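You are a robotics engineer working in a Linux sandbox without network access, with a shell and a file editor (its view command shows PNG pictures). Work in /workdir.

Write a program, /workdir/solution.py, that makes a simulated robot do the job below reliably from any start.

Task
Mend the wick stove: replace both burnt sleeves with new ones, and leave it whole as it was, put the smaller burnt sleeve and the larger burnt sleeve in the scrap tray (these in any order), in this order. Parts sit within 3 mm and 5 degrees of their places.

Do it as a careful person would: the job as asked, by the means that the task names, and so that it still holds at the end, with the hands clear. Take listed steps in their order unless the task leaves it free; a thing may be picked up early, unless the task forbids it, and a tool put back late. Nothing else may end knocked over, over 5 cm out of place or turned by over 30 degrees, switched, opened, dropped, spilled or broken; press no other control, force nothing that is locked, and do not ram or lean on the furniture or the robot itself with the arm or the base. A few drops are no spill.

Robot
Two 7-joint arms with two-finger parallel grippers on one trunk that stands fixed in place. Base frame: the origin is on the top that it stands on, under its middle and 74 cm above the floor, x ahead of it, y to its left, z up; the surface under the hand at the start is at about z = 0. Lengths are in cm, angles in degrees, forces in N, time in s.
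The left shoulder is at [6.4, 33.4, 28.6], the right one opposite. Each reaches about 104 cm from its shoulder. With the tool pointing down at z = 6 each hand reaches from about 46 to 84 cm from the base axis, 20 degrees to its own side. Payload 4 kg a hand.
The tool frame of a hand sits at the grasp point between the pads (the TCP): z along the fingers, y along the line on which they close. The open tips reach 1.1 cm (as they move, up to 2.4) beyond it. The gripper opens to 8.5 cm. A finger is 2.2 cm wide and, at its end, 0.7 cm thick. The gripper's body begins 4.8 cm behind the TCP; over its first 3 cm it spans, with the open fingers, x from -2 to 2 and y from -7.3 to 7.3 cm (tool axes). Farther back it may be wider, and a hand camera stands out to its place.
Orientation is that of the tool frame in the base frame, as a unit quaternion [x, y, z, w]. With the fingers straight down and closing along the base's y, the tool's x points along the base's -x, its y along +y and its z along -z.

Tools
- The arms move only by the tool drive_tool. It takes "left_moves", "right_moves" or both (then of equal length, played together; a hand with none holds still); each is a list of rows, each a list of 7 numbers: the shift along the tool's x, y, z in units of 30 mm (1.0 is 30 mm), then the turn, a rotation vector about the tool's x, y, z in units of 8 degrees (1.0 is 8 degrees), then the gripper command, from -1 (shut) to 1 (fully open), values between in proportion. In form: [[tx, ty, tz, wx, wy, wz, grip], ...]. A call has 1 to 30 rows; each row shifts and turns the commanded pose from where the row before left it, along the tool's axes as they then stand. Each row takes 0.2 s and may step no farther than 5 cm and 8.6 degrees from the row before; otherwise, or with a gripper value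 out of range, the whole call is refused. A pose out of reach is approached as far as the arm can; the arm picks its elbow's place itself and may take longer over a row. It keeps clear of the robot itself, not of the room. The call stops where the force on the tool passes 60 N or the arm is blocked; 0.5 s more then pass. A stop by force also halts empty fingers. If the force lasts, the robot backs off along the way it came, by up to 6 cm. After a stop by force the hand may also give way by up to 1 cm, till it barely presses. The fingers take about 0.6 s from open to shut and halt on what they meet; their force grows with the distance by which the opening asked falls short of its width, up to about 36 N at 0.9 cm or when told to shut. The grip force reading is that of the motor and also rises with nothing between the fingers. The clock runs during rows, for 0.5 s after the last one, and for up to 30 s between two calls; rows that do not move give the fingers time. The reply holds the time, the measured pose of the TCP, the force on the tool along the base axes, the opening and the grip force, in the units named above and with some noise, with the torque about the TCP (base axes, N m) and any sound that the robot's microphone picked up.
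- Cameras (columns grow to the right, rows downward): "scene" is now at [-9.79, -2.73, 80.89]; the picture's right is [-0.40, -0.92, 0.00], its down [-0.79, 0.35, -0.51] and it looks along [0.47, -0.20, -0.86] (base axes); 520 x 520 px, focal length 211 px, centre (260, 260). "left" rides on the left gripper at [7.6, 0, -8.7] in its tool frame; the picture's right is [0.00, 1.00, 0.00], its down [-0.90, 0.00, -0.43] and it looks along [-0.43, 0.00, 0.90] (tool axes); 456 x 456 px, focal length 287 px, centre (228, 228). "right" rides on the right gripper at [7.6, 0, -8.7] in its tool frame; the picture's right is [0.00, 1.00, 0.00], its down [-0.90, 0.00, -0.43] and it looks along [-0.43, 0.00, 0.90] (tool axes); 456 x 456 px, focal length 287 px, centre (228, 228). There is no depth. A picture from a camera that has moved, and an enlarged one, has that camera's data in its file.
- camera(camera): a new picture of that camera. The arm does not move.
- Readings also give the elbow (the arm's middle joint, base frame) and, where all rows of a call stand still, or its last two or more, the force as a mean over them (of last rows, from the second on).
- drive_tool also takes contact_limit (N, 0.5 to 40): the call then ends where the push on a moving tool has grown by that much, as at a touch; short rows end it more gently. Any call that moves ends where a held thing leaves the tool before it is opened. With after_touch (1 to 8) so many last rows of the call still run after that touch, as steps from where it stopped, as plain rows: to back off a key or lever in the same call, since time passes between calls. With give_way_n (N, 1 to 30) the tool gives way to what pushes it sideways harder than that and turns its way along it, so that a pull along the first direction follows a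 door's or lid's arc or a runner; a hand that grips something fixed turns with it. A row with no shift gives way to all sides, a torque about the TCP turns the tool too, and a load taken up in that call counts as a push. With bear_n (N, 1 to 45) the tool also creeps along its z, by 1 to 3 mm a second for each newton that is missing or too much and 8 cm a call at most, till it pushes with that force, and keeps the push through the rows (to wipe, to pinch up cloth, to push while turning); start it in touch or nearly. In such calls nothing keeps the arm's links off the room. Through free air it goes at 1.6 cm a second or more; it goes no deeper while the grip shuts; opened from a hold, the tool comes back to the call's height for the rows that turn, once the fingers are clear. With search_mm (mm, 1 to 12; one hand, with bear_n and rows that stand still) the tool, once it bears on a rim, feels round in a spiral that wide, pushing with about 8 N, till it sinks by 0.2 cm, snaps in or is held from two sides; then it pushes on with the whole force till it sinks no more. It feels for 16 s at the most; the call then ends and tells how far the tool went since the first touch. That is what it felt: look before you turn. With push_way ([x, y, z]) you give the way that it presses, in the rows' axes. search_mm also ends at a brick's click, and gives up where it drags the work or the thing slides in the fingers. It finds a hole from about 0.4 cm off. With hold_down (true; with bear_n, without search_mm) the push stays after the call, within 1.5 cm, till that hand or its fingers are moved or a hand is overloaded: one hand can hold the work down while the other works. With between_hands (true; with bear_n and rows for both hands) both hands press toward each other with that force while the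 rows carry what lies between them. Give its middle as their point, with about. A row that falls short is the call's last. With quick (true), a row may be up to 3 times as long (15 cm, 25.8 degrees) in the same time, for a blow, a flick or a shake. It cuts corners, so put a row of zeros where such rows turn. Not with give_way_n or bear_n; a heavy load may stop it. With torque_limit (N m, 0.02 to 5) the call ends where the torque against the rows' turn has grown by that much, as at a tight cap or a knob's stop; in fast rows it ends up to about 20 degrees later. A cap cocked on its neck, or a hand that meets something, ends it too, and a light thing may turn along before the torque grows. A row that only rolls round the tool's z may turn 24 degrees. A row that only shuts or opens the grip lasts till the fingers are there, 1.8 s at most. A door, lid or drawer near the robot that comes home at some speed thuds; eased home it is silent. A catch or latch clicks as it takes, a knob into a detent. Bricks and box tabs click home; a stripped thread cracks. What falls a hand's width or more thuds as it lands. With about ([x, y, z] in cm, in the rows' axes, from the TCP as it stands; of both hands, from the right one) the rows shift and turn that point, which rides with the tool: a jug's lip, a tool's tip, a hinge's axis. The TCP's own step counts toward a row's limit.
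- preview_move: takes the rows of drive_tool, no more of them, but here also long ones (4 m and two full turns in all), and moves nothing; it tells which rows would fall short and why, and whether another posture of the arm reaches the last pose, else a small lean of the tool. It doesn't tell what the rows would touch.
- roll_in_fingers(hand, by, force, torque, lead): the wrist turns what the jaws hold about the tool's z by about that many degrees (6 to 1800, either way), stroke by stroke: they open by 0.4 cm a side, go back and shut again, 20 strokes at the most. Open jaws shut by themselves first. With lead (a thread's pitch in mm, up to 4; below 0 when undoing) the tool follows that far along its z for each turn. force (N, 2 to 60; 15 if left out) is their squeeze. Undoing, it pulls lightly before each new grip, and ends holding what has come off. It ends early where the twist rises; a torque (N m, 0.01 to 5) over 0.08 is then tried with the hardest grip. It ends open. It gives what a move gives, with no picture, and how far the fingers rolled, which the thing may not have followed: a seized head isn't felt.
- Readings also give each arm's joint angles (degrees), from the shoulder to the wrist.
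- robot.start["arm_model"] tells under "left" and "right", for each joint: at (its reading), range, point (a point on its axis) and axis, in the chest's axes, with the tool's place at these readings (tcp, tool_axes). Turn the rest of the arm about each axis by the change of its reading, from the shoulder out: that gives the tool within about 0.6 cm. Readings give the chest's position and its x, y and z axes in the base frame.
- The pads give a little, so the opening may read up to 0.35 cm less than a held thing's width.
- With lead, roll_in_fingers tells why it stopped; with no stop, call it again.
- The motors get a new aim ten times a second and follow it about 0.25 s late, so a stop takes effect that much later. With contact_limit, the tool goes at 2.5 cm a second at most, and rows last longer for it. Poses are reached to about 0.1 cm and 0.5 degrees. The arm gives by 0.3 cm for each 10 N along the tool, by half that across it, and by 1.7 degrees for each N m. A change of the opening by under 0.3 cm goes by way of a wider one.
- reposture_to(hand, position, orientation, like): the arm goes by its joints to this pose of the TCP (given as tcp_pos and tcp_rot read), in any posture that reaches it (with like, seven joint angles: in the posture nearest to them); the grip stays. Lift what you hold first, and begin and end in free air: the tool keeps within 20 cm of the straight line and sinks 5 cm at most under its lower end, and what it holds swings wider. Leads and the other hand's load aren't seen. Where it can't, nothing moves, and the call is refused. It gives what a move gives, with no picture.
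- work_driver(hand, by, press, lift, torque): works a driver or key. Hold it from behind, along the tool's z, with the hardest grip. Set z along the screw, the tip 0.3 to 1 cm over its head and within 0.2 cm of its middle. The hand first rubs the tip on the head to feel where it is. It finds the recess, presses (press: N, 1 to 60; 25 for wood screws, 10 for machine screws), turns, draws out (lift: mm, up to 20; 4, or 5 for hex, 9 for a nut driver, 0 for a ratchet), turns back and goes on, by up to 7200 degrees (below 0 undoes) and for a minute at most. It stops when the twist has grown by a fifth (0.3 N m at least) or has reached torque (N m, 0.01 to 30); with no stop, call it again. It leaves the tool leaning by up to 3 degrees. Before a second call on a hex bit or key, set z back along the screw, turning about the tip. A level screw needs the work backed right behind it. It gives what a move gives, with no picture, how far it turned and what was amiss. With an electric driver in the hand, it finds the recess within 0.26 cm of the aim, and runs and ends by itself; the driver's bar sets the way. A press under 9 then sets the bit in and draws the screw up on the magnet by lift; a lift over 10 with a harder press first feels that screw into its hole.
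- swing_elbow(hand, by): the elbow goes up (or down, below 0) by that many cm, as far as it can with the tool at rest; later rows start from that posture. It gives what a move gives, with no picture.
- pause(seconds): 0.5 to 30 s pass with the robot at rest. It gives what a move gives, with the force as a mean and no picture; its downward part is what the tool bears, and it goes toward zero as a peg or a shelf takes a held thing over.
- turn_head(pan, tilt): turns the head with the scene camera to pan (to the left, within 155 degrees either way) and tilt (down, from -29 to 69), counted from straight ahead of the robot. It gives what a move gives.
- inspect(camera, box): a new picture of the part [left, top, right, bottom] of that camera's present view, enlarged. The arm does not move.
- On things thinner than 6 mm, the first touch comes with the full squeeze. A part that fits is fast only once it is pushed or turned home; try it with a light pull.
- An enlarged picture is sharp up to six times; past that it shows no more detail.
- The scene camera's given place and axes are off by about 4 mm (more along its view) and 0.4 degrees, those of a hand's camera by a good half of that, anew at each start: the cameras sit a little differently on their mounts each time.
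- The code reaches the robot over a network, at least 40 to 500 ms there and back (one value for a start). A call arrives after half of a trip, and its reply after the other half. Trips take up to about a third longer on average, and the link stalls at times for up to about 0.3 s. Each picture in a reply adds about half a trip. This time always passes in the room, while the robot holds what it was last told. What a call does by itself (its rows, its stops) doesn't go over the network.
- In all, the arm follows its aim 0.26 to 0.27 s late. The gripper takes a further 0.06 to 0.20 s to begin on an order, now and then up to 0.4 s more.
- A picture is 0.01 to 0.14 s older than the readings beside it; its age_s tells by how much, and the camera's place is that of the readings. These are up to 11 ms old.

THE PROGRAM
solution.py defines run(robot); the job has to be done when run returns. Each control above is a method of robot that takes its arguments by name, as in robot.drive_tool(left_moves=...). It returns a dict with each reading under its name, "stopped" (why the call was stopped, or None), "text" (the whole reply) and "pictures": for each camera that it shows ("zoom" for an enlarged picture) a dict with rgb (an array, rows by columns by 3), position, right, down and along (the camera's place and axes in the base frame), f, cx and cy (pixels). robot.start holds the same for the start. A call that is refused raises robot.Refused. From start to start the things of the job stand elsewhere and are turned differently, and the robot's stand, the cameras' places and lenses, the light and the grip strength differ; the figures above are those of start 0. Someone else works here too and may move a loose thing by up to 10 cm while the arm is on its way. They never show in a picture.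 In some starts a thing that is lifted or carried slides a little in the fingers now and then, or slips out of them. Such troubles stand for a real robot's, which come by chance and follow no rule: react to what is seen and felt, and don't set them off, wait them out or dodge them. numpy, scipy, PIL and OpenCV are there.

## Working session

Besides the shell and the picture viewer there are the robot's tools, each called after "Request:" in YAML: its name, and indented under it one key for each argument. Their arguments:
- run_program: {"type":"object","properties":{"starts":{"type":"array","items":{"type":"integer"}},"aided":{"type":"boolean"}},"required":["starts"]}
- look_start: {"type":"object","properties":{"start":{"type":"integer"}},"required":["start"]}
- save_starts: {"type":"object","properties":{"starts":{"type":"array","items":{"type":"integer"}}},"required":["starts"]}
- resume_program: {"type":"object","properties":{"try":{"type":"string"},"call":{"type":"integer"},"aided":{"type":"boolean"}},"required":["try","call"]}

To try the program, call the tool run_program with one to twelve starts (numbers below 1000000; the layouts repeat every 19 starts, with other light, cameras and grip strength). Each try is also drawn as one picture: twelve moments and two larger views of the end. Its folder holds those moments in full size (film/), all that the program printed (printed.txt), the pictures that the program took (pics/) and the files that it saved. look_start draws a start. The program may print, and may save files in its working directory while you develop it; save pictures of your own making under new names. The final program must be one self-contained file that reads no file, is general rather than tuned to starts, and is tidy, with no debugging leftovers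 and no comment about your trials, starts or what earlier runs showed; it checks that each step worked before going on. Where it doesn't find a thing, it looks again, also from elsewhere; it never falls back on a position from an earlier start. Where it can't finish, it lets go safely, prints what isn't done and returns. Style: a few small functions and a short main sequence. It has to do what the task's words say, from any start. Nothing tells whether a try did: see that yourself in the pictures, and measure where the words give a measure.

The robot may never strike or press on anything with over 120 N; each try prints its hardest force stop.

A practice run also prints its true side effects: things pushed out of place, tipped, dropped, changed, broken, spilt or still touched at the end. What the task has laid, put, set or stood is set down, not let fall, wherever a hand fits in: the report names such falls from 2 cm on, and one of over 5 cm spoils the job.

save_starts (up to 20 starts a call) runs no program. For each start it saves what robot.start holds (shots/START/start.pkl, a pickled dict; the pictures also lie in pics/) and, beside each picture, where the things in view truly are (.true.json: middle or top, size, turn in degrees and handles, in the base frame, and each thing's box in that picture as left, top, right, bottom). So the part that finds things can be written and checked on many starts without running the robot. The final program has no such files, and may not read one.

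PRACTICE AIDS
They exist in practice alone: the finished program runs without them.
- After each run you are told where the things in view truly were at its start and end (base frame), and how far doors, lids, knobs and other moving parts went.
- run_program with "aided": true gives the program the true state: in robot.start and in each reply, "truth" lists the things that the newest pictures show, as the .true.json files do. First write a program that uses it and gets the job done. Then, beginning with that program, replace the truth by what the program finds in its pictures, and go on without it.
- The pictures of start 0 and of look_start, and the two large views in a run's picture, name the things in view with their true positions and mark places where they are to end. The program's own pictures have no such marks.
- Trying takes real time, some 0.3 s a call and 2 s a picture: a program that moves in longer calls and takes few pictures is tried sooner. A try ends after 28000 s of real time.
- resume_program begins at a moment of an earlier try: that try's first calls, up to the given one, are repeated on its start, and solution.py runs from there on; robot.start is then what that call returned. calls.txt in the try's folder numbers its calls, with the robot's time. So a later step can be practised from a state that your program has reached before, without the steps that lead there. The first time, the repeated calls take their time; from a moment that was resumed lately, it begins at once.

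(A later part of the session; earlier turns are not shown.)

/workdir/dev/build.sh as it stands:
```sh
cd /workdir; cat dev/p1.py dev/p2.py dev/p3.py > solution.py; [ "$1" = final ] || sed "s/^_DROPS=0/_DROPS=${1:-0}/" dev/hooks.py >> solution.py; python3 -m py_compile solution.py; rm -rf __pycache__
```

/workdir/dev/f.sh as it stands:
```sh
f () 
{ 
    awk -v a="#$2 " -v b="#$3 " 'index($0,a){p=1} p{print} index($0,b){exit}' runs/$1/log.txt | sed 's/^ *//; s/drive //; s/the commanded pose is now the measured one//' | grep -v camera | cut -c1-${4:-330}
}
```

```bash
cd /workdir && sed -n 1,380p dev/p3.py
```

```text
# ---------------------------------------------------------------- what stands where

TALL = 28.0        # height allowed for whatever is neither bare table nor a known thing
TRAY_FLOOR = 0.4
RUN_UP = 5.5       # the last part of the way to a grip, which is gone slowly


@dataclass(eq=False)
class Thing:
    name: str
    shape: Shape
    colour: str
    place: np.ndarray = None   # where it was last seen or put
    set_down: bool = False     # whether the hand has put it there
    width: float = 0.0         # what the fingers are to close on
    tried: list = field(default_factory=list)   # tool poses in which the hand did not get it

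    @property
    def points(self):
        return carry(self.place, self.shape.edges[::3, 0])

    @property
    def middle(self):
        return carry(self.place, [self.shape.height / 2 * UP])[0]

    @property
    def opening(self):
        return self.width + 2

    @property
    def level(self):
        return bool(tilt(self.place) < 0.01)

    @property
    def parked(self):
        """Whether it stands upright on the table or in the tray."""
        return self.level and self.place[2, 3] < 1


class Bench:
    """The table, the things on it, and the hand that works there."""

    def __init__(self):
        self.stove, self.tray = Thing("stove", BODY, "any"), Thing("scrap tray", TRAY, "red")
        self.support, self.spreader = Thing("pan support", SUPPORT, "any"), Thing("flame spreader", SPREADER, "brass")
        self.new_large, self.burnt_large, self.new_small, self.burnt_small = (
            Thing(f"{size} {state} sleeve", shape, colour) for size, shape in (("larger", LARGE), ("smaller", SMALL))
            for state, colour in (("new", "steel"), ("burnt", "rust")))
        self.parts = [self.support, self.spreader, self.new_large, self.burnt_large, self.new_small, self.burnt_small]
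        self.table = np.zeros(CELLS.shape[:2], bool)   # cells known to be table top
        self.clutter = self.table.copy()               # of these, where a stray thing may be
        self.core = self.table.copy()                  # and which lie between the robot and the things of the job
        self.hand, self.held, self.hold = None, None, None

    def standing(self, *but):
        return [thing for thing in (self.stove, self.tray, *self.parts)
                if thing.place is not None and thing not in (*but, self.held)]

    def seat(self, thing):
        return moved(self.stove.place, thing.shape.seat * UP)

    def in_stove(self, thing, play=1.5):
        return thing in self.parts and thing.level and apart(thing.place, self.seat(thing)) < play

    def stack(self):
        """The parts in the stove, from the top down."""
        return list(filter(self.in_stove, self.standing()))

    def in_tray(self, thing):
        inside = abs((inv(self.tray.place) @ thing.place)[:2, 3]) + thing.shape.radius < (9.5, 6.5)
        return thing.parked and inside.all()

    def relocate(self, thing, place):
        """Note a thing's new place; what stands in it goes along."""
        holds = {self.stove: self.in_stove, self.tray: self.in_tray}.get(thing)
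        if holds and thing.place is not None:
            for part in list(filter(holds, self.standing())):
                part.place = place @ inv(thing.place) @ part.place
        thing.place = place
        if thing in self.parts and thing.parked:
            thing.place = moved(place, (TRAY_FLOOR * self.in_tray(thing) - place[2, 3]) * UP)

    def note(self, view):
        """Add the bare table that a view shows to the map; round a thing that is gone, only that counts as clear."""
        bare = bare_table(view, self.table | (distance_from(self.stove.middle) < 18) | (distance_from(0 * UP) < 14))
        for thing in self.standing():
            if thing.parked and within(bare, thing.points[None]).mean() > 0.3:
                self.doubt(thing.middle, thing.shape.radius + 11)
        self.table |= bare
        self.clutter &= ~bare
        return view

    def doubt(self, point, radius):
        self.clutter |= self.table & (distance_from(point) < radius)

    def look(self):
        return self.note(self.hand.look())

    def taken(self, *but):
        return np.any([footprint(TRUNK)] + [footprint(thing.points) for thing in self.standing(*but)], 0)

    def unexplained(self, cells):
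        return ndimage.binary_opening(cells & (distance_to(self.taken()) > 2), np.ones((4, 4)))

    def room(self):
        """How far the bare table reaches round each cell."""
        return distance_to(~self.table | self.taken() | self.unexplained(self.clutter))

    def headroom(self):
        """How far each cell is from anything tall."""
        return distance_to(self.unexplained(~self.table) | footprint(carry(self.stove.place, POSTS)))

    def toll(self, radius):
        """What it costs to carry a thing over each cell: least over bare table, well away from all else."""
        posts = np.min([distance_from(post) for post in carry(self.stove.place, POSTS)], 0)
        return (1 + (radius + 4 - self.room()).clip(0, 8) + 2 * (8 - posts).clip(0)
                + (11 - distance_to(self.unexplained(~self.table))).clip(0)
                + (27 - distance_from(self.hand.shoulder)).clip(0))

    def obstacles(self, *but):
        """The tops of upright columns that stand for everything in the way."""
        unknown = self.unexplained(~self.table) & (distance_to(self.table) < 12)
        return np.vstack([TRUNK, CELLS[unknown][::2] + TALL * UP,
                          CELLS[self.unexplained(self.clutter)] + SMALL.height * UP,
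                          *(thing.points for thing in self.standing(*but))])


# ---------------------------------------------------------------- moving about

def leeway(width, tool, columns):
    """How far the parts of the hand stay from some columns and from the table as it comes up to grip."""
    balls = np.vstack([hand_balls(width + 2), LINE_OF_SIGHT])
    balls = np.vstack([balls, balls - (0, 0, RUN_UP, 0)])
    middles = carry(tool, balls[:, :3])
    gaps = np.hypot(cdist(middles[:, :2], columns[:, :2]), (middles[:, 2:] - columns[:, 2]).clip(0))
    return (np.minimum(gaps.min(1), middles[:, 2]) - balls[:, 3]).clip(max=2.5)


def easiest(bench, thing, options):
    """Of some widths and tool poses for gripping a thing, the one that is in reach, has room, and leans least."""
    hand, columns = bench.hand, bench.obstacles(thing)

    def effort(width, tool):
        gaps, lean, (turn, joint) = leeway(width, tool, columns), tilt(tool @ FLIP), hand.roll_to(tool)
        sideways = abs(tool[:3, 2] @ spokes(hand.bearing(tool) + 90))
        stretch = max(abs(hand.overreach(tool)), abs(hand.overreach(moved(tool, RUN_UP * UP))))
        return (5 * stretch + 0.01 * max(abs(joint) - 115, 0) ** 2 + 0.002 * abs(joint)
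                + 0.003 * abs(turn) + 0.02 * apart(tool, hand.pose) + (0.15 + 0.2 * sideways) * lean
                - gaps.min() - 3 * gaps.mean() - 15 * min(gaps.min(), 0))

    best = min(options, key=lambda option: effort(*option))
    if leeway(*best, columns).min() < -2:
        raise Mishap(f"there is no room for the hand with the {thing.name}")
    return best


def clear_height(bench, tool, columns):
    """The lowest height of the TCP at which the hand and its load pass over everything."""
    balls = hand_balls(max(bench.hand.gap, bench.hand.opening))
    middles, radii = carry(tool, balls[:, :3]), balls[:, 3]
    if bench.held:
        load = replace(bench.held, place=tool @ bench.hold).points - bench.held.shape.slack * UP
        middles, radii = np.vstack([middles, load]), np.pad(radii, (0, len(load)))
    near = cdist(middles[:, :2], columns[:, :2]) < radii[:, None] + 1.6
    return tool[2, 3] + ((near * columns[:, 2]).max(1) + 2.5 + radii - middles[:, 2]).max()


def level_path(bench, start, goal):
    """Tool poses along the best way between two poses, as seen from above."""
    turn = bench.hand.roll_to(goal)[0]
    rest = Rotation.from_matrix((inv(pose(yaw=turn) @ start) @ goal)[:3, :3])
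    pivot, radius = (bench.hold[:, 3], bench.held.shape.radius) if bench.held else (pose()[:, 3], -4)
    points = route(start @ pivot, goal @ pivot, bench.toll(radius))
    gone = np.r_[0, np.cumsum(norm(np.diff(points, axis=0), axis=1) + 1e-6)]
    for share in np.linspace(0, 1, int(max(gone[-1] / 2.5, abs(turn) / 7.5, rest.magnitude() / 0.1)) + 2):
        tool = pose(yaw=turn * share) @ start
        tool[:3, :3] = tool[:3, :3] @ (rest ** share).as_matrix()
        tool[:2, 3] += [np.interp(share * gone[-1], gone, axis) for axis in points.T] - (tool @ pivot)[:2]
        yield tool


def glide(bench, goal):
    hand, columns = bench.hand, bench.obstacles()
    path = list(level_path(bench, hand.pose, goal))
    needs = [hand.pose[2, 3], *(clear_height(bench, tool, columns) for tool in path), goal[2, 3]]
    heights = np.minimum(np.maximum.accumulate(needs), np.maximum.accumulate(needs[::-1])[::-1])
    heights = ndimage.maximum_filter1d(heights, 3)[1:-1]
    path = [moved(tool, (height - tool[2, 3]) * UP) for tool, height in zip(path, heights)]
    if not hand.move(*map(hand.leaned, path + [goal]), step=2.6):
        raise Mishap("the arm was stopped on its way")


def travel(bench, goal):
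    """Take the hand to a pose, over whatever stands on the way; a steep lean is taken up or given up on the spot."""
    steep, mild = sorted((bench.hand.pose, goal), key=lambda tool: -tilt(tool @ FLIP))
    bench.hand.untwist()
    if tilt(steep @ FLIP) - tilt(mild @ FLIP) > 30:
        glide(bench, moved(upright(steep), 5 * UP))
        bench.hand.untwist()
    glide(bench, goal)


# ---------------------------------------------------------------- finding things

def distinct(hits, count):
    """The best few of some agreements and poses that are not alike."""
    kept = []
    for hit in sorted(hits, key=score_of, reverse=True):
        if len(kept) < count and all(norm((hit[1] - place)[:3, 2:] * (5, 1)) > 1.5 for _, place in kept):
            kept.append(hit)
    return kept


def sightings(view, thing, guesses, region):
    """Agreements and poses of what looks like the thing, shifted from some guesses into a region; the best first."""
    shape, found = thing.shape, []
    for _, place in distinct(scan(view, shape, thing.colour, guesses, region), 5 + len(guesses) // 3):
        for face in (place, shape.flipped(place)) if shape.brim and len(guesses) > 1 else (place,):
            options = [face @ pose(yaw=wrap(turn, shape.period)) for turn in np.arange(0, shape.period, 2.0)]
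            face = max(options, key=lambda option: view.agreement(shape, option[None]), default=face)
            found.append(refine([view], shape, face, loose=tilt(face) > 0.01))
    return distinct((hit for hit in found if hit[0] > shape.least and looks(view.tint(shape, hit[1]), thing.colour)), 6)


def stances(shape, place):
    """The poses from which to look for a shape that stood at place."""
    if shape.brim and abs(shape.lowest(place)) < 0.5:
        return [place, shape.grounded(shape.flipped(place))]
    return [place @ pose(yaw=turn) for turn in {TRAY: range(-90, 90, 9), BODY: range(-60, 60, 6)}.get(shape, [0])]


def tumbles(shape, floor):
    """The poses from which to look for a shape that has fallen to some height."""
    return [shape.grounded(pose(yaw=turn, pitch=fall), floor) for fall in shape.falls
            for turn in np.arange(0, 360, 15 / max(np.sin(np.radians(fall)), 0.04))]


def spot(bench, thing, view):
    """Place a thing anew if a view shows it nearby; how far off it was (without end if it does not show)."""
    shape, before = thing.shape, thing.place
    if shape is SMALL and bench.in_stove(thing) and any(part.shape is LARGE for part in bench.stack()):
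        shape = SMALL_RIM
    score, place = refine([view], shape, before, loose=not thing.level)
    found = [(score + 0.1, place)] if score > shape.least else []
    if score < shape.sure:
        region = distance_from(thing.middle) < (2 if bench.in_stove(thing) else 13)
        if thing.parked:
            region &= bench.table & ~(bench.taken(thing, bench.tray) & (thing in bench.parts))
        found += sightings(view, replace(thing, shape=shape), stances(shape, before), region)
    if not found:
        return np.inf
    bench.relocate(thing, max(found, key=score_of)[1])
    return apart(thing.place, before)


def levelled(shape, place):
    """The pose set upright at the height of the table or of the seat, if it is close to that."""
    if shape in (SMALL, LARGE) and tilt(place) > 90:
        place = shape.flipped(place)
    for floor in (0, shape.seat):
        if tilt(place) < 5 and abs(place[2, 3] - floor) < 0.8:
            return pose(*place[:2, 3], floor, heading(place[:, 0]))
    return place


def triangulate(shape, views, place, eye):
    """The pose in several views of what was sighted at a place from one point."""
    ray = carry(place, [shape.height / 2 * UP])[0] - eye
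    rises = np.linspace(-6, 6, 31) if tilt(place) > 0.01 else [0]
    options = np.array([moved(place, rise * ray / ray[2]) for rise in rises])
    scores = np.array([view.agreement(shape, options) for view in views])
    best = (scores ** 2).sum(0).argmax()
    views, place = [views[number] for number in np.argsort(-scores[:, best])[:3]], options[best]
    if tilt(place) > 0.01:
        place = levelled(shape, refine(views, shape, place, loose=True)[1])
    return refine(views, shape, place, loose=tilt(place) > 0.01)[1]


def recognise(bench, thing, views, guesses, region):
    """The agreement and pose of what several views together show most like the thing, where it can really be."""
    def rated(place):
        seen = replace(thing, place=place)
        ground = np.interp(norm((seen.points - bench.stove.middle)[:, :2], axis=1), (3.3, 3.7, 9), (8.5, 5, 0))
        if (thing in bench.parts and (seen.points[:, 2] < ground - 1).any()
                or any(norm(seen.middle - twin) < 2 for twin in twins)):
            return 0, place
        nudged = np.array([moved(place, nudge) for nudge in product((-0.15, 0, 0.15), repeat=3)])
        scores = sorted(view.agreement(thing.shape, nudged).max() for view in views)
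        return np.mean(scores[-2:]) + 0.05 * (abs(place[2, 2]) > 0.995), place

    twins = [other.middle for other in bench.standing(thing) if other.shape is thing.shape]
    return max((rated(triangulate(thing.shape, views, place, view.frame[:3, 3])) for view in views
                for _, place in sightings(view, thing, guesses, region)[:3]), key=score_of, default=(0, None))


def identify(bench, thing, views):
    """Place a thing from several views, be it standing, fallen on the table or fallen on the stove."""
    shape, best = thing.shape, (0, None)
    table = footprint(CELLS[bench.table]) & (distance_to(bench.table) < shape.radius + 3)
    litter = distance_to(ndimage.binary_opening(bench.clutter, np.ones((3, 3)))) < shape.radius / 2
    stove = distance_from(bench.stove.middle) < 11
    for guesses, region in ((stances(shape, pose()), table), ([bench.seat(thing)], stove),
                            (tumbles(shape, 0), table & litter), (tumbles(shape, 5), stove),
                            (tumbles(shape, shape.seat - 4) + tumbles(shape, shape.seat), stove)):
        if best[0] < shape.sure + 0.05 or tilt(best[1]) > 100:
            best = max(best, recognise(bench, thing, views, guesses, region), key=score_of)
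    if best[0] < 1.2 * shape.least:
        return False
    bench.relocate(thing, best[1])
    return True


def look_round(bench, middle, height):
    """Views of the table from above a point, to three sides."""
    hand, views = bench.hand, []
    hand.opening, side = FULL_OPEN, np.sign(hand.roll_to(hand.pose)[1]) or 1
    plane = pose(*hand.shoulder[:2], height, heading(middle - hand.shoulder))
    out = np.clip(norm((middle - hand.shoulder)[:2]), 26, 92 - height)
    for turn in (115, 0, -115):
        travel(bench, plane @ pose(out, yaw=side * turn) @ FLIP)
        views.append(bench.look())
    return views


def search(bench, thing):
    """Look for a thing from above its last place, then from above other parts of the table."""
    places = [(other.middle, 38 if other is thing else 42) for other in (thing, bench.stove) if other.place is not None]
    places += [(bench.hand.shoulder + 48 * spokes(bench.hand.bearing(bench.stove.place) + turn), 44)
               for turn in range(-120, 121, 40)]
    for middle, height in places:
        if bench.table[distance_from(middle) < 12].mean() > 0.8 or height < 44:
            bench.doubt(middle, height)
            if identify(bench, thing, look_round(bench, middle, height)):
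                return
    raise Mishap(f"the {thing.name} is not to be found")


def locate(bench, thing):
    """Look at a thing from above until it is where it was thought to be."""
    for _ in range(4):
        tool = upright(grasp_for(bench, thing))
        travel(bench, moved(tool, max(10, clear_height(bench, tool, bench.obstacles()) - tool[2, 3]) * UP))
        off = spot(bench, thing, bench.look())
        if off < 2:
            return
        if off == np.inf:
            search(bench, thing)
    raise Mishap(f"the {thing.name} is not where it seemed to be")


# ---------------------------------------------------------------- the first look

def put_together(bench, ring, views):
    """Place the stove and its parts under the pan support, turned so that the filler cap is where it shows."""
    def brassiness(place):
        return sum(sample(view.tints[..., 1], view.project(carry(place, [[FILLER_CAP]]))).item() for view in views)

    bench.stove.place = max(turned(moved(ring, -SUPPORT.seat * UP), 120), key=brassiness)
    for thing in (bench.support, bench.spreader, bench.burnt_small, bench.burnt_large):
        thing.place = bench.seat(thing)


def find_stove(robot, bench, hand):
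    """Place the stove and its parts from the head's picture, and return that view."""
    pan = robot.start["head pan, tilt"][0]
    for swing in (0, 30, -30):
        if swing:
            robot.turn_head(pan=pan + swing, tilt=55)
        view = hand.overview()
        for _, ring in sightings(view, bench.support, [pose(z=SUPPORT.seat)], distance_from(25 * spokes(0)) < 65):
            if looks(view.tint(SPREADER, moved(ring, (SPREADER.seat - SUPPORT.seat) * UP)), "warm"):
                put_together(bench, ring, [view])
                return bench.note(view)
    raise Mishap("the stove is not to be seen")


def calibrate(bench):
    """See the pan support from several sides; that gives the camera's true mounting and the stove's pose."""
```

```bash
cd /workdir && sed -n 381,730p dev/p3.py
```

```text
    hand, ring, views, rings = bench.hand, bench.support.place, [], []
    side = np.sign(hand.roll_to(hand.pose)[1]) or 1
    for turn, aside, height in ((110, 7, 20), (110, -2, 9), (0, -4, 11), (-110, 3, 9)):
        travel(bench, pose(*ring[:3, 3], hand.bearing(ring) + side * turn) @ pose(-1, aside, height) @ FLIP)
        view = bench.look()
        for _, ring in sightings(view, bench.support, [ring], distance_from(ring[:, 3]) < 12)[:1]:
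            views.append(view)
            rings.append(ring)
    if len(views) < 3:
        raise Mishap("the hand's camera does not find the stove")
    ring = moved(ring, np.mean(rings, 0)[:3, 3] - ring[:3, 3])

    def model(x):
        return [view.frame @ inv(pose(*x[:6])) @ inv(view.frame) @ ring @ pose(*x[6:]) for view in views]

    for _ in range(2):
        x = fit(views, SUPPORT, model, [0.3, 0.3, 0.3, 0.3, 0.3, 0.3, 1, 1, 0, 3])
        hand.mount, ring = hand.mount @ pose(*x[:6]), ring @ pose(*x[6:])
        for view in views:
            view.frame = view.frame @ pose(*x[:6])
    put_together(bench, ring, views)
    return views


def survey(robot, bench):
    """Find the stove, choose a hand, check its camera, and find the tray and the new sleeves."""
    hands = [Hand(robot, side) for side in ("left", "right")]
    view = find_stove(robot, bench, hands[0])
    gaze = view.level(view.centre[None], 0)[0]
    bench.hand, idle = sorted(hands, key=lambda hand: norm(gaze + bench.stove.middle - 2 * hand.shoulder))
    middle = (gaze + bench.hand.pose[:3, 3]) / 2
    idle.stow()
    bench.hand.reading = idle.reading
    views = calibrate(bench)[:1] + look_round(bench, middle, 44)
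    bench.note(bench.hand.overview())
    for thing in (bench.tray, bench.new_large, bench.new_small):
        if not identify(bench, thing, views):
            search(bench, thing)
    bench.table |= distance_to(bench.taken()) <= 2
    bench.core = footprint(np.array([thing.middle for thing in bench.standing()] + [hand.shoulder for hand in hands]))


# ---------------------------------------------------------------- picking up

def grasp_for(bench, thing):
    """The best tool pose for gripping a thing; in the stove, the hand keeps between the posts."""
    shape = thing.shape
    places = turned(thing.place, 90 if shape is TRAY else shape.period or 15)
    if bench.in_stove(thing) and not shape.period:
        places = turned(pose(*thing.place[:3, 3], heading(bench.stove.place[:, 0])), 120)
    elif shape in (SMALL, LARGE) and not thing.level:
        places += turned(shape.flipped(thing.place))
    options = [(width, place @ grip) for place in places for width, grip in (shape.rescues, shape.grips)[thing.level]]
    fresh = [(width, tool) for width, tool in options
             if tool[2, 2] < -0.4 and all(norm((tool - other) @ WRIST) > 5 for other in thing.tried)]
    thing.width, tool = easiest(bench, thing, fresh or options)
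    return tool


def approach(bench, thing):
    """Bring the open fingers up to the thing, following it if it is moved; the pose to grip it in."""
    for _ in range(3):
        bench.hand.opening = FULL_OPEN
        locate(bench, thing)
        grip = inv(thing.place) @ grasp_for(bench, thing)
        bench.hand.opening, aim = thing.opening, thing.place @ grip
        travel(bench, aim @ pose(z=-RUN_UP))
        if spot(bench, thing, bench.look()) < 0.8:
            return thing.place @ grip if thing.level else grasp_for(bench, thing)
    raise Mishap(f"the {thing.name} does not keep still")


def seize(bench, thing):
    """Close the fingers on the thing."""
    hand, grasp = bench.hand, approach(bench, thing)
    if not thing.level:
        thing.tried.append(grasp)
    hand.settle(grasp @ pose(z=-RUN_UP))
    if hand.feel(grasp):
        hand.settle(grasp)
    elif apart(hand.pose, grasp) > 0.6:
        raise Mishap(f"the fingers met something on their way to the {thing.name}")
    hand.grip(0)
    if not in_fingers(hand, thing):
        raise Mishap(f"the fingers missed the {thing.name}")
    hold = inv(hand.pose) @ thing.place
    if thing.shape in (SMALL, LARGE) and tilt(FLIP @ hold) > 90:
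        hold = thing.shape.flipped(hold)
    bench.held, bench.hold = thing, hold @ pose(yaw=heading(hold[1]) + 90)
    thing.set_down, thing.tried = False, []


def pick(bench, thing):
    """Grip the thing and lift it clear."""
    hand = bench.hand
    seize(bench, thing)
    bench.note(hand.overview())
    if not hand.move(moved(hand.pose, 1.5 * UP), step=0.4, contact_limit=10):
        raise Mishap(f"the {thing.name} does not come free")
    overhang = TRUNK[:, 0].max() + 3 + thing.shape.radius - norm(thing.middle[:2])
    if thing.middle[2] < 5 and overhang > 0:
        hand.feel(moved(hand.pose, overhang * spokes(heading(thing.middle))))
    check_hold(bench, hand.look())


def in_fingers(hand, thing):
    return abs(hand.gap - thing.width) < 0.45


def slides(bench, view, extent):
    """The likeliest poses of the held thing, had it slid and swung in the fingers to some extent."""
    shifts = np.array(list(product(np.arange(-1.2, 1.3, 0.2), [0], np.arange(-0.6, 1.5 + 0.6 * extent, 0.2))))
    hits = []
    for pitch, roll in product(range(-12 * extent, 12 * extent + 1, 3), range(1 - extent, extent, 2)):
        holds = np.array([moved(bench.hold, shift - UP) for shift in shifts])
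        places = bench.hand.pose @ pose(z=1, pitch=pitch, roll=roll) @ holds
        scores = view.agreement(bench.held.shape, places)
        hits.append((scores.max(), places[scores.argmax()]))
    return [place for _, place in sorted(hits, key=score_of)[-4:]]


def check_hold(bench, view):
    """Feel that the thing is still in the fingers, and see how it sits there."""
    hand, thing = bench.hand, bench.held
    if not in_fingers(hand, thing):
        raise Mishap(f"the {thing.name} is not in the fingers")
    score, place = refine([view], thing.shape, hand.pose @ bench.hold, loose=True)
    found = [(score + 0.06, place)]
    for extent in (1, 5):
        found += [refine([view], thing.shape, place, loose=True) for place in slides(bench, view, extent)]
        score, place = max(found, key=score_of)
        if score > thing.shape.sure:
            break
    if score < thing.shape.least:
        raise Mishap(f"the {thing.name} sits badly in the fingers")
    bench.hold = inv(hand.pose) @ place


# ---------------------------------------------------------------- setting down

def resting_tool(bench, place):
    """The tool pose in which the held thing rests at a place, leaning a little if the arm needs that."""
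    shape, tool = bench.held.shape, bench.hand.leaned(place @ inv(bench.hold))
    return shape.grounded(tool @ bench.hold, shape.lowest(place)) @ inv(bench.hold)


def hover(bench, places, base):
    """Bring the held thing exactly above the handiest of some places; that place, as last seen."""
    thing = bench.held
    place = easiest(bench, thing, [(thing.width, place @ inv(bench.hold)) for place in places])[1] @ bench.hold
    columns = bench.obstacles()
    below = columns[norm(columns[:, :2] - place[:2, 3], axis=1) < thing.shape.radius, 2]
    lift = ((below - place[2, 3]).max(initial=0) + 2.8 + thing.shape.slack) * UP
    travel(bench, moved(resting_tool(bench, place), lift))
    for _ in range(3):
        view = bench.look()
        check_hold(bench, view)
        if base:
            score, seen = refine([view], base.shape, base.place)
            if score < 0.25:
                raise Mishap(f"the {base.name} is not where it was")
            place = seen @ inv(base.place) @ place
            bench.relocate(base, seen)
        aim = moved(resting_tool(bench, place), lift)
        off = norm((bench.hand.pose - aim) @ [0, 0, -8, 1])
        if off > 3:
            raise Mishap(f"the {thing.name} has shifted on its way")
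        bench.hand.settle(aim)
        if off < 0.6:
            break
    return place


def lower(bench, place, play):
    """Lower the held thing till it rests, which must be at about the height of its place."""
    hand, tool = bench.hand, resting_tool(bench, place)
    if hand.feel(moved(tool, 1.6 * UP)):
        hand.settle(moved(tool, 1.6 * UP))
        for force in (3.5, 7):
            hand.move(moved(tool, -(play + 0.6) * UP), step=0.2, contact_limit=force)
            if -play - 0.25 < hand.pose[2, 3] - tool[2, 3] < play and in_fingers(hand, bench.held):
                return
    raise Mishap(f"the {bench.held.name} does not come to rest where it should")


def release(bench, place):
    """Open the fingers and draw them back; a thing that stands on its edge settles upright."""
    hand, thing = bench.hand, bench.held
    thing.place = pose(*place[:2, 3], thing.shape.lowest(place), heading(place[:, 0]))
    thing.set_down, bench.held = True, None
    hand.grip(thing.opening)
    back = hand.pose @ pose(z=-6 - thing.shape.radius * tilt(place) / 60)
    above = moved(upright(back), (hand.pose[2, 3] + 10 - back[2, 3]) * UP)
    hand.move(hand.leaned(back), hand.leaned(above), step=1.5)


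def showing(bench, base):
    """The parts in the stove or the tray that can be seen from above."""
    if base is bench.tray:
        return [part for part in bench.standing(bench.stove, bench.tray) if bench.in_tray(part)]
    return [part for part in bench.stack() if bench.spreader not in bench.stack() or part.shape.seat >= SPREADER.seat]


def put(bench, places, base=None):
    """Set the held thing down at one of some places on a base, let go, and see how things then stand."""
    thing, place = bench.held, hover(bench, places, base)
    lower(bench, place, 0.3 if base is bench.stove else 1.0)
    release(bench, place)
    view = bench.look()
    for other in [base, *showing(bench, base)] if base else [thing]:
        if spot(bench, other, view) > 2 and other is not base:
            locate(bench, other)


def free_places(bench, thing):
    """Places on the bare table with room for a thing and for the hand, the handiest first."""
    hand, room, toll = bench.hand, bench.room() - thing.shape.radius, bench.toll(thing.shape.radius)
    onward = bench.tray if thing.colour == "rust" else bench.stove
    ways = way_costs(hand.pose[:, 3], toll) + way_costs(onward.middle, toll)
    worth = (0.3 * room.clip(max=8) + room.clip(max=4) + 3 * room.clip(max=2.5) + 0.5 * bench.headroom().clip(max=13)
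             - (distance_to(bench.core) - 19).clip(0) + CELLS[..., 0].clip(max=12)
             - (abs(distance_from(hand.shoulder) - 46) - 18).clip(0) - 0.012 * ways)
    worth[room < 1.5] = -np.inf
    places = []
    while len(places) < 25 and worth.max() > -1e3:
        places.append(pose(*CELLS[np.unravel_index(worth.argmax(), worth.shape)]))
        worth[distance_from(places[-1][:, 3]) < 5] = -np.inf
    if not places:
        raise Mishap("there is no room on the table")
    return places


def askew(bench):
    """Whether the thing is held too crookedly to be put anywhere but on the open table."""
    return tilt(FLIP @ bench.hold) > 25


def set_aside(bench, thing):
    """Stand the held thing on the table, as nearly upright as the hand can turn it."""
    stance = thing.shape.grounded(pose(pitch=max(tilt(FLIP @ bench.hold) - 82, 0)))
    places = free_places(bench, thing)[:None if askew(bench) else 1]
    put(bench, [option @ stance for place in places for option in turned(place)])


def fit_in(bench, thing):
    """Set the held thing on its seat in the stove."""
    put(bench, turned(bench.seat(thing), 120), bench.stove)


def scrap(bench, thing):
    """Stand the held sleeve in a free half of the scrap tray."""
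    along, across = 7 - thing.shape.radius, 4 - thing.shape.radius
    places = [bench.tray.place @ pose(x, y, TRAY_FLOOR) for x in (-along, along) for y in (-across, 0, across)]
    others = np.vstack([other.points[:, :2] for other in bench.standing(bench.tray)])
    rooms = cdist([place[:2, 3] for place in places], others).min(1).clip(max=thing.shape.radius + 2.5)
    put(bench, [option for place, room in zip(places, rooms) if room == rooms.max() for option in turned(place)],
        bench.tray)


# ---------------------------------------------------------------- the job

def left_to_do(bench):
    """The steps that are still needed, as pairs of a thing and what to do with it."""
    stack = (bench.new_small, bench.new_large, bench.spreader, bench.support)
    missing = list(dropwhile(lambda part: part.set_down and bench.in_stove(part, play=0.25), stack))
    burnt = [part for part in (bench.burnt_small, bench.burnt_large) if not (part.set_down and bench.in_tray(part))]
    in_the_way = [part for part in bench.standing() if part in missing + burnt and not part.parked]
    return ([(part, set_aside) for part in in_the_way if in_the_way != missing[:1]]
            + [(part, fit_in) for part in missing] + [(part, scrap) for part in burnt])


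def take_step(bench, thing, action):
    if not bench.held:
        pick(bench, thing)
    (action if bench.held is thing and not askew(bench) else set_aside)(bench, bench.held)


def draw_back(bench):
    """Draw the hand back after a mishap; the thing that has slipped from it, if any."""
    hand, thing = bench.hand, bench.held
    if thing:
        hand.grip(0)
        if in_fingers(hand, thing):
            hand.move(moved(hand.pose, 2 * UP), step=0.5, contact_limit=10)
            return None
        thing.place, bench.held = pose(*(hand.pose @ bench.hold)[:2, 3]), None
    hand.grip(hand.opening or min(hand.gap + 2, FULL_OPEN))
    hand.move(hand.leaned(moved(hand.pose @ pose(z=-RUN_UP), 3 * UP)), step=1.5)
    return thing


def take_stock(bench, astray):
    """Free the hand, find the thing that has gone astray, and look over the stove and the tray."""
    if bench.held:
        set_aside(bench, bench.held)
    if astray:
        search(bench, astray)
    bench.hand.opening = FULL_OPEN
    for base in (bench.stove, bench.tray):
        locate(bench, base)
        for part in bench.parts:
            if part in showing(bench, base):
                locate(bench, part)


def work(bench):
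    """Take the steps one by one till a last look shows that none is left."""
    mishaps, in_a_row, astray, thing = 0, 0, None, None
    for _ in range(40):
        try:
            if astray or in_a_row > 1 or not left_to_do(bench):
                take_stock(bench, astray)
                astray = None
                if not left_to_do(bench):
                    return
            thing, action = left_to_do(bench)[0]
            take_step(bench, thing, action)
            in_a_row, thing = 0, None
        except (Mishap, bench.hand.robot.Refused):
            mishaps, in_a_row, astray = mishaps + 1, in_a_row + 1, draw_back(bench) or astray
            if in_a_row > 1 and not bench.held:
                astray = astray or thing
            if mishaps > 14 or in_a_row > 4:
                raise


def let_go(bench):
    """Set down whatever is still held, and take the hand clear of everything."""
    hand = bench.hand
    try:
        if bench.held:
            set_aside(bench, bench.held)
    except (Mishap, hand.robot.Refused):
        if bench.held:
            hand.feel(moved(hand.pose, -hand.pose[2, 3] * UP))
            release(bench, hand.pose @ bench.hold)
    hand.move(hand.leaned(moved(hand.pose, max(34 - hand.pose[2, 3], 0) * UP)))


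def run(robot):
    bench = Bench()
    try:
        survey(robot, bench)
        work(bench)
    except (Mishap, robot.Refused) as why:
        print("Cannot go on:", why)
    if bench.hand:
        let_go(bench)
    for thing, action in left_to_do(bench):
        print("Not done:", action.__name__.replace("_", " "), "the", thing.name)
```

```bash
cd /workdir && sh dev/build.sh final && . dev/f.sh && f 014_start10 120 140 260; echo ------; f 014_start18 228 244 260
```

```text
#120 t 354.2 <43.01 -22.81 20.94|-43.4 0.1 -0.0> F 0 0 0 gap 8.45 J 35 17 26 107 -9 58 -49 
< spot 0.10 <43.08 -22.70 -0.00|-43.5 0.0 0.0> 0.81 err [-0.22  0.2  -0.  ] tilt 0
> pick  smaller burnt sleeve
> travel  <32.89 -32.30 12.84|-98.4 0.0 -180.0>
#122 t 358.5 <32.89 -32.32 12.91|-98.4 -0.2 -0.1> F 0 -1 0 gap 8.45 J 35 14 41 134 -15 36 -82 
< spot 0.19 <33.86 -25.71 1.92|6.6 87.9 105.1> 0.89 err [-0.06  0.13 -0.13] tilt 90
> travel  <32.51 -33.19 8.24|-98.1 10.6 -177.9>
#124 swing t 360.2 <32.90 -32.31 12.91|-98.4 -0.2 -0.1> F -1 0 0 gap 8.45 J 35 14 41 134 -15 36 -82  !! right hand out of reach, approached as far as the arm can: row 1
#125 t 362.7 <32.50 -33.17 8.16|-98.4 10.7 2.3> F -1 1 0 gap 6.0 J -4 20 11 140 -39 24 -47 
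< spot 0.05 <33.89 -25.70 1.96|-1.8 85.0 96.7> 0.89 err [-0.03  0.14 -0.09] tilt 90
#127 t 364.5 <32.22 -33.07 8.26|-97.6 10.4 5.0> F 1 0 0 gap 6.0 J -7 19 8 143 -44 20 -42 
#128 t 367.6 <32.80 -32.15 2.81|-97.6 10.4 4.9> F 0 0 -1 gap 6.0 J -28 34 -23 145 -62 -2 -26 3.5
#129 t 369.9 <32.83 -32.15 2.83|-97.6 10.5 4.9> F -1 0 0 gap 3.95 J -28 34 -23 144 -62 -2 -26 
#131 t 371.9 <32.90 -32.21 4.33|-97.6 10.4 5.0> F 0 0 0 gap 3.95 J -18 28 -10 144 -62 7 -26 10
< check_hold None smaller burnt sleeve <-6.31 0.00 -2.04|-0.2 79.1 0.3> 0.84 err [-0.01  0.13 -0.  ] tilt 90
> set_aside  smaller burnt sleeve
> travel  <41.77 -37.26 11.58|167.5 -79.1 177.5>
#133 t 379.2 <41.79 -37.19 16.53|165.2 -0.0 -0.2> F 0 0 0 gap 3.95 J 23 20 38 116 -16 50 -170 
#134 swing t 380.2 <41.79 -37.19 16.54|165.2 -0.0 -0.2> F 0 0 0 gap 3.95 J 23 20 38 116 -16 50 -170  !! right hand out of reach, approached as far as the arm can: row 1
#135 t 384.4 <41.03 -37.80 11.78|166.0 -65.5 -1.4> F 1 -1 -1 gap 3.95 J -6 68 13 62 -11 117 -175  !! right hand out of reach, approached as far as the arm can: row 15 (row 15: joint 6, 7 at its end (1 is at the shoulder); short by 0.4 cm and 5.0 degrees)
MISHAP the arm was stopped on its way
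> draw_back 
#136 t 385.5 <41.03 -37.79 11.78|166.0 -65.5 -1.4> F 0 1 -1 gap 3.95 J -6 68 13 62 -11 117 -175 
#137 t 386.8 <40.88 -37.79 12.48|166.0 -65.5 -1.4> F 1 0 0 gap 3.95 J -5 67 14 62 -11 118 -175 10 !! right hand out of reach, approached as far as the arm can: row 3 (row 3: joint 6, 7 at its end (1 is at the shoulder); short by 0.5 cm and 0.0 degrees)
> take_stock  None
> set_aside  smaller burnt sleeve
> travel  <56.32 -64.55 11.58|-27.5 -79.1 177.5>
#138 t 389.6 <40.93 -38.67 12.45|169.8 -65.5 -1.4> F 0 1 0 gap 3.95 J -7 67 9 61 -5 118 -175  !! right hand out of reach, approached as far as the arm can: row 2 (row 2: joint 6, 7 at its end (1 is at the shoulder); short by 0.9 cm and 4.0 degrees)
MISHAP the arm was stopped on its way
> draw_back 
#139 t 390.7 <40.92 -38.66 12.47|169.9 -65.5 -1.3> F 0 1 0 gap 3.95 J -7 67 9 61 -5 118 -175 
#140 t 392.0 <40.77 -38.57 13.21|169.9 -65.5 -1.3> F 0 0 -1 gap 3.95 J -6 66 9 62 -5 118 -175 10 !! right hand out of reach, approached as far as the arm can: row 3 (row 3: joint 6, 7 at its end (1 is at the shoulder); short by 0.5 cm and 0.0 degrees)
------
#228 t 622.9 <19.87 11.08 10.05|-72.4 9.9 2.7> F 0 1 1 gap 8.04 J 90 24 35 130 -12 40 27 
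< spot 0.06 <20.05 11.75 3.45|-49.5 89.8 -156.6> 0.76 err [ 9.05 12.7   0.04] tilt 0
#230 t 624.9 <20.13 11.30 10.16|-73.0 9.8 0.2> F 1 -1 0 gap 8.04 J 86 23 34 130 -14 41 31 
#231 t 628.4 <20.01 12.34 4.89|-73.0 9.9 0.1> F 1 0 0 gap 8.04 J 80 31 28 134 -22 30 39 3.5
#232 t 629.6 <19.92 12.29 4.80|-72.5 9.9 0.1> F 0 0 -1 gap 8.04 J 80 31 28 134 -22 29 39 
#233 t 631.7 <19.93 12.29 4.81|-72.5 9.8 0.1> F 0 0 0 gap 5.97 J 80 31 28 134 -22 29 39 
#235 t 634.0 <19.90 12.28 6.26|-72.5 9.8 0.1> F 0 1 -1 gap 5.97 J 81 29 30 133 -20 32 37 10
< check_hold None larger new sleeve <-5.95 0.01 -2.47|1.4 80.2 1.2> 0.80 err [ 0.05 -0.16  0.04] tilt 90
> set_aside  larger new sleeve
> travel  <12.70 -6.76 11.28|-121.0 -80.2 -179.2>
#237 t 641.4 <12.73 -6.71 16.35|-120.1 -0.4 -0.2> F 0 0 -1 gap 5.97 J 96 23 22 108 -11 51 51 
#238 swing t 642.5 <12.73 -6.72 16.37|-120.1 -0.4 -0.2> F 1 0 -1 gap 5.97 J 96 23 22 108 -11 51 51  !! left hand out of reach, approached as far as the arm can: row 1
#239 t 650.8 <12.74 -6.75 13.86|-123.4 -76.9 2.9> F 0 0 0 gap 5.97 J -14 93 -67 138 18 -7 90  !! the left upper arm leant on something, up to 19 N !! stopped in row 24 (left hand): the arm was blocked (upper arm on something outside); 
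MISHAP the arm was stopped on its way
> draw_back 
#240 t 652.1 <12.75 -6.76 13.86|-123.4 -76.9 2.9> F 0 0 0 gap 5.97 J -14 93 -67 138 18 -7 90  !! the left upper arm leant on something, up to 12 N
#241 t 654.1 <12.73 -6.85 15.96|-122.9 -77.1 2.3> F 0 0 0 gap 5.97 J -13 90 -70 139 16 -7 88 10 !! the left upper arm leant on something, up to 11 N
> take_stock  None
> set_aside  larger new sleeve
> travel  <29.22 51.72 11.28|-151.0 -80.2 -179.2>
#242 t 658.8 <14.95 -0.97 16.07|-86.1 -48.4 -22.8> F 0 0 0 gap 5.97 J -15 54 -73 145 -8 -4 65  !! left hand out of reach, approached as far as the arm can: row 7 (row 7: joint 4 at its end (1 is at the shoulder); short by 1.3 cm and 3.0 degrees)
MISHAP the arm was stopped on its way
> draw_back 
#243 t 660.0 <14.95 -0.97 16.06|-86.0 -48.6 -22.8> F 0 0 0 gap 5.97 J -15 54 -73 145 -8 -4 65 
#244 t 661.8 <14.92 -1.14 18.10|-86.1 -48.5 -22.7> F -1 0 1 gap 5.97 J -18 51 -77 144 -9 0 63 10
```

Request:
run_program:
  starts: [100,113]

```text
start 100: the program ran to its end; ended at 463 s after 232 calls; force stops 0; side effects: none; picture: runs/015_start100/film.png
truly, at the start (base frame, cm): new sleeve middle [45.0, -42.3, 3.4], turned -31.0 degrees; new sleeve middle [53.9, -36.9, 4.2], turned -123.0 degrees; flame spreader middle [12.0, -10.6, 17.6], turned -45.0 degrees; pan support middle [12.7, -9.9, 20.6], turned -45.0 degrees; burnt sleeve middle [12.0, -10.6, 11.9], turned -45.0 degrees; stove scrap top [31.0, -30.1, 0.4], turned 84.0 degrees; scrap tray middle [31.0, -30.1, 1.3], turned 84.0 degrees; leaflet middle [53.7, -6.6, 13.3], turned -45.0 degrees
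truly, at the end (base frame, cm): new sleeve middle [12.0, -10.6, 11.9], turned -15.0 degrees; new sleeve middle [12.1, -10.7, 12.7], turned -123.0 degrees; flame spreader middle [12.1, -10.6, 17.6], turned -46.0 degrees; pan support middle [12.7, -9.8, 20.6], turned -45.0 degrees; burnt sleeve middle [32.8, -35.1, 4.6], turned -54.0 degrees; burnt sleeve middle [32.5, -26.0, 3.8], turned -52.0 degrees; stove scrap top [31.0, -30.1, 0.4], turned 84.0 degrees; scrap tray middle [31.0, -30.1, 1.3], turned 84.0 degrees; leaflet middle [53.7, -6.6, 13.3], turned -45.0 degrees; wick stove body middle [11.9, -10.7, 10.4], turned -45.0 degrees

start 113: the program ran to its end; ended at 525 s after 257 calls; force stops 0; side effects: none; picture: runs/015_start113/film.png
truly, at the start (base frame, cm): new sleeve middle [10.0, 2.3, 3.4], turned -135.0 degrees; new sleeve middle [17.1, -3.8, 4.2], turned -17.0 degrees; flame spreader middle [38.9, 37.5, 17.6], turned -135.0 degrees; pan support middle [39.6, 36.8, 20.6], turned -135.0 degrees; burnt sleeve middle [38.9, 37.5, 12.7], turned -135.0 degrees; burnt sleeve middle [38.9, 37.5, 11.9], turned -135.0 degrees; stove scrap top [24.3, 16.1, 0.4], turned -159.0 degrees; leaflet middle [41.0, -2.7, 13.3], turned -138.0 degrees; scrap tray middle [24.3, 16.1, 1.3], turned -159.0 degrees; wick stove body middle [38.7, 37.6, 10.4], turned -135.0 degrees
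truly, at the end (base frame, cm): new sleeve middle [38.9, 37.5, 11.9], turned -151.0 degrees; flame spreader middle [38.9, 37.5, 17.6], turned -102.0 degrees; pan support middle [39.6, 36.7, 20.6], turned -135.0 degrees; burnt sleeve middle [28.2, 19.9, 4.6], turned -142.0 degrees; burnt sleeve middle [20.9, 13.8, 3.8], turned -33.0 degrees; stove scrap top [24.3, 16.1, 0.4], turned -159.0 degrees; scrap tray middle [24.3, 16.1, 1.3], turned -159.0 degrees; leaflet middle [41.0, -2.7, 13.3], turned -138.0 degrees; wick stove body middle [38.8, 37.6, 10.4], turned -135.0 degrees
```

```bash
cd /workdir && . dev/f.sh && grep -h -B3 "MISHAP the arm was stopped" runs/014_start1/log.txt runs/014_start5/log.txt | sed 's/^ *//; s/drive //; s/hand out of reach, approached as far as the arm can//' | grep -v camera | cut -c1-250; echo; for d in runs/014_*; do echo $d $(grep -c MISHAP $d/log.txt) $(tail -n 3 $d/printed.txt | tr '\n' '|'); done; ls runs | tr '\n' ' ' | cut -c1-1500
```

```text
> travel  <35.02 -33.91 9.82|-16.1 0.7 178.8>
TEST DROP
#70 t 192.9 <20.98 -11.99 20.42|-15.1 0.4 -0.3> F 1 0 0 gap 7.04 J 53 2 -1 126 0 53 -69 
MISHAP the arm was stopped on its way
--
> travel  <11.94 -10.66 19.88|104.1 -0.2 179.6>
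TEST DROP
#120 t 293.1 <18.89 -12.30 20.39|100.4 0.1 -0.4> F 1 0 1 gap 5.03 J 55 -1 -3 129 0 52 42 
MISHAP the arm was stopped on its way
--
> travel  <18.52 12.81 44.00|-170.5 0.0 -180.0>
#160 swing t 496.9 <53.50 -38.04 43.99|109.7 -0.2 -0.0> F 0 -1 0 gap 8.53 J -20 27 -27 50 12 106 108  !! right : row 1
#161 t 502.9 <20.94 9.34 43.78|-176.3 0.3 0.0> F 0 0 0 gap 8.53 J 43 27 -54 57 23 105 96  !! right : row 25 (row 25: the arm would meet the other arm; short by 1.9 cm and 2.0 degrees)
MISHAP the arm was stopped on its way
--
> travel  <18.52 12.81 44.00|-40.5 0.0 180.0>
#186 swing t 636.0 <53.39 -38.10 43.96|-120.4 0.2 -0.1> F 0 0 1 gap 8.53 J 0 24 12 51 -5 105 -110  !! right : row 1
#187 t 641.9 <19.94 10.46 43.59|-44.0 -0.3 -0.1> F 0 0 0 gap 8.53 J 59 23 -25 56 10 103 -123  !! right : row 25 (row 25: the arm would meet the other arm; short by 0.3 cm and 0.0 degrees)
MISHAP the arm was stopped on its way
--
< recognise [0.36 <6.32 -14.26 10.13|59.3 89.9 -6.8>] smaller new sleeve err [-13.68   8.38   8.14] tilt 90
> travel  <18.51 12.81 44.00|-170.5 0.0 -180.0>
#242 t 907.4 <21.13 8.53 44.15|-177.1 -0.1 0.2> F 1 0 0 gap 8.49 J 43 25 -51 58 20 105 98  !! right : row 25 (row 25: the arm would meet the other arm; short by 2.3 cm and 3.0 degrees)
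MISHAP the arm was stopped on its way
--
> travel  <40.97 -54.99 11.38|-18.4 -0.3 -180.0>
TEST DROP
#90 t 226.0 <36.88 -18.96 17.88|-16.3 -0.1 -0.1> F -1 0 0 gap 5.02 J 48 15 28 118 -9 50 -30  !! heard: thud
MISHAP the arm was stopped on its way
--
> travel  <11.94 -10.61 26.59|-14.6 -0.2 -179.9>
TEST DROP
#223 t 559.2 <40.46 -23.57 17.90|-24.2 0.1 -0.2> F 0 0 0 gap 7.01 J 8 17 -8 113 3 50 -43 
MISHAP the arm was stopped on its way
--
> travel  <17.88 13.12 44.00|-169.0 0.0 -180.0>
#300 swing t 973.7 <54.12 -36.80 44.02|111.2 -0.1 0.2> F 0 0 1 gap 8.54 J -12 26 -14 48 6 106 112  !! right : row 1
#301 t 979.7 <18.78 9.70 43.74|-173.6 0.1 0.0> F 0 1 1 gap 8.54 J 47 25 -48 58 19 104 98  !! right : row 26 (row 26: the arm would meet the other arm; short by 1.2 cm and 2.0 degrees)
MISHAP the arm was stopped on its way
--
> travel  <17.88 13.12 44.00|-169.0 0.0 -180.0>
#477 swing t 1941.8 <54.22 -36.78 44.01|111.2 -0.1 -0.1> F 0 0 0 gap 8.54 J -16 27 -23 49 10 106 109  !! right : row 1
#478 t 1947.9 <19.27 8.72 43.80|-175.2 0.1 0.3> F 0 1 0 gap 8.54 J 44 25 -54 59 21 104 96  !! right : row 26 (row 26: the arm would meet the other arm; short by 2.4 cm and 3.0 degrees)
MISHAP the arm was stopped on its way

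runs/014_start0 6 Not done: fit in the pan support|Not done: scrap the smaller burnt sleeve|Not done: scrap the larger burnt sleeve|
runs/014_start1 6 Not done: fit in the pan support|Not done: scrap the smaller burnt sleeve|Not done: scrap the larger burnt sleeve|
runs/014_start10 7 Not done: fit in the pan support|Not done: scrap the smaller burnt sleeve|Not done: scrap the larger burnt sleeve|
runs/014_start12 7 Not done: fit in the pan support|Not done: scrap the smaller burnt sleeve|Not done: scrap the larger burnt sleeve|
runs/014_start13 4 TEST DROP #265 smaller burnt sleeve 7|mishap #265 the arm was stopped on its way|found #274 smaller burnt sleeve [ 56. -46. 4.] 0 err [-0.06 -0.07 0. ] tilt 0|
runs/014_start15 5 found #253 flame spreader [27. -5. 1.] 0 err [-0.06 0.02 -0.05] tilt 0|mishap #267 the fingers missed the flame spreader|found #275 flame spreader [33. -8. 1.] 0 err [ 0. -0.06 -0.05] tilt 0|
runs/014_start18 9 Not done: fit in the pan support|Not done: scrap the smaller burnt sleeve|Not done: scrap the larger burnt sleeve|
runs/014_start5 9 Not done: fit in the pan support|Not done: scrap the smaller burnt sleeve|Not done: scrap the larger burnt sleeve|
002_start18 003_start0 004_start0 005_start0 005_start1 005_start2 005_start3 005_start4 005_start5 005_start6 005_start7 005_start8 005_start9 006_start10 006_start13 006_start15 006_start18 006_start37 007_start0 008_start0 008_start1 008_start2 008_start3 009_start10 009_start18 009_start4 009_start5 009_start6 009_start7 009_start8 009_start9 010_start18 010_start4 011_start11 011_start12 011_start37 012_start14 012_start16 012_start17 012_start18 012_start2 012_start3 012_start6 012_start8 013_start0 013_start1 013_start10 013_start11 013_start4 013_start5 013_start7 013_start9 014_start0 014_start1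 014_start10 014_start12 014_start13 014_start15 014_start18 014_start5 015_start100 015_start113 
```

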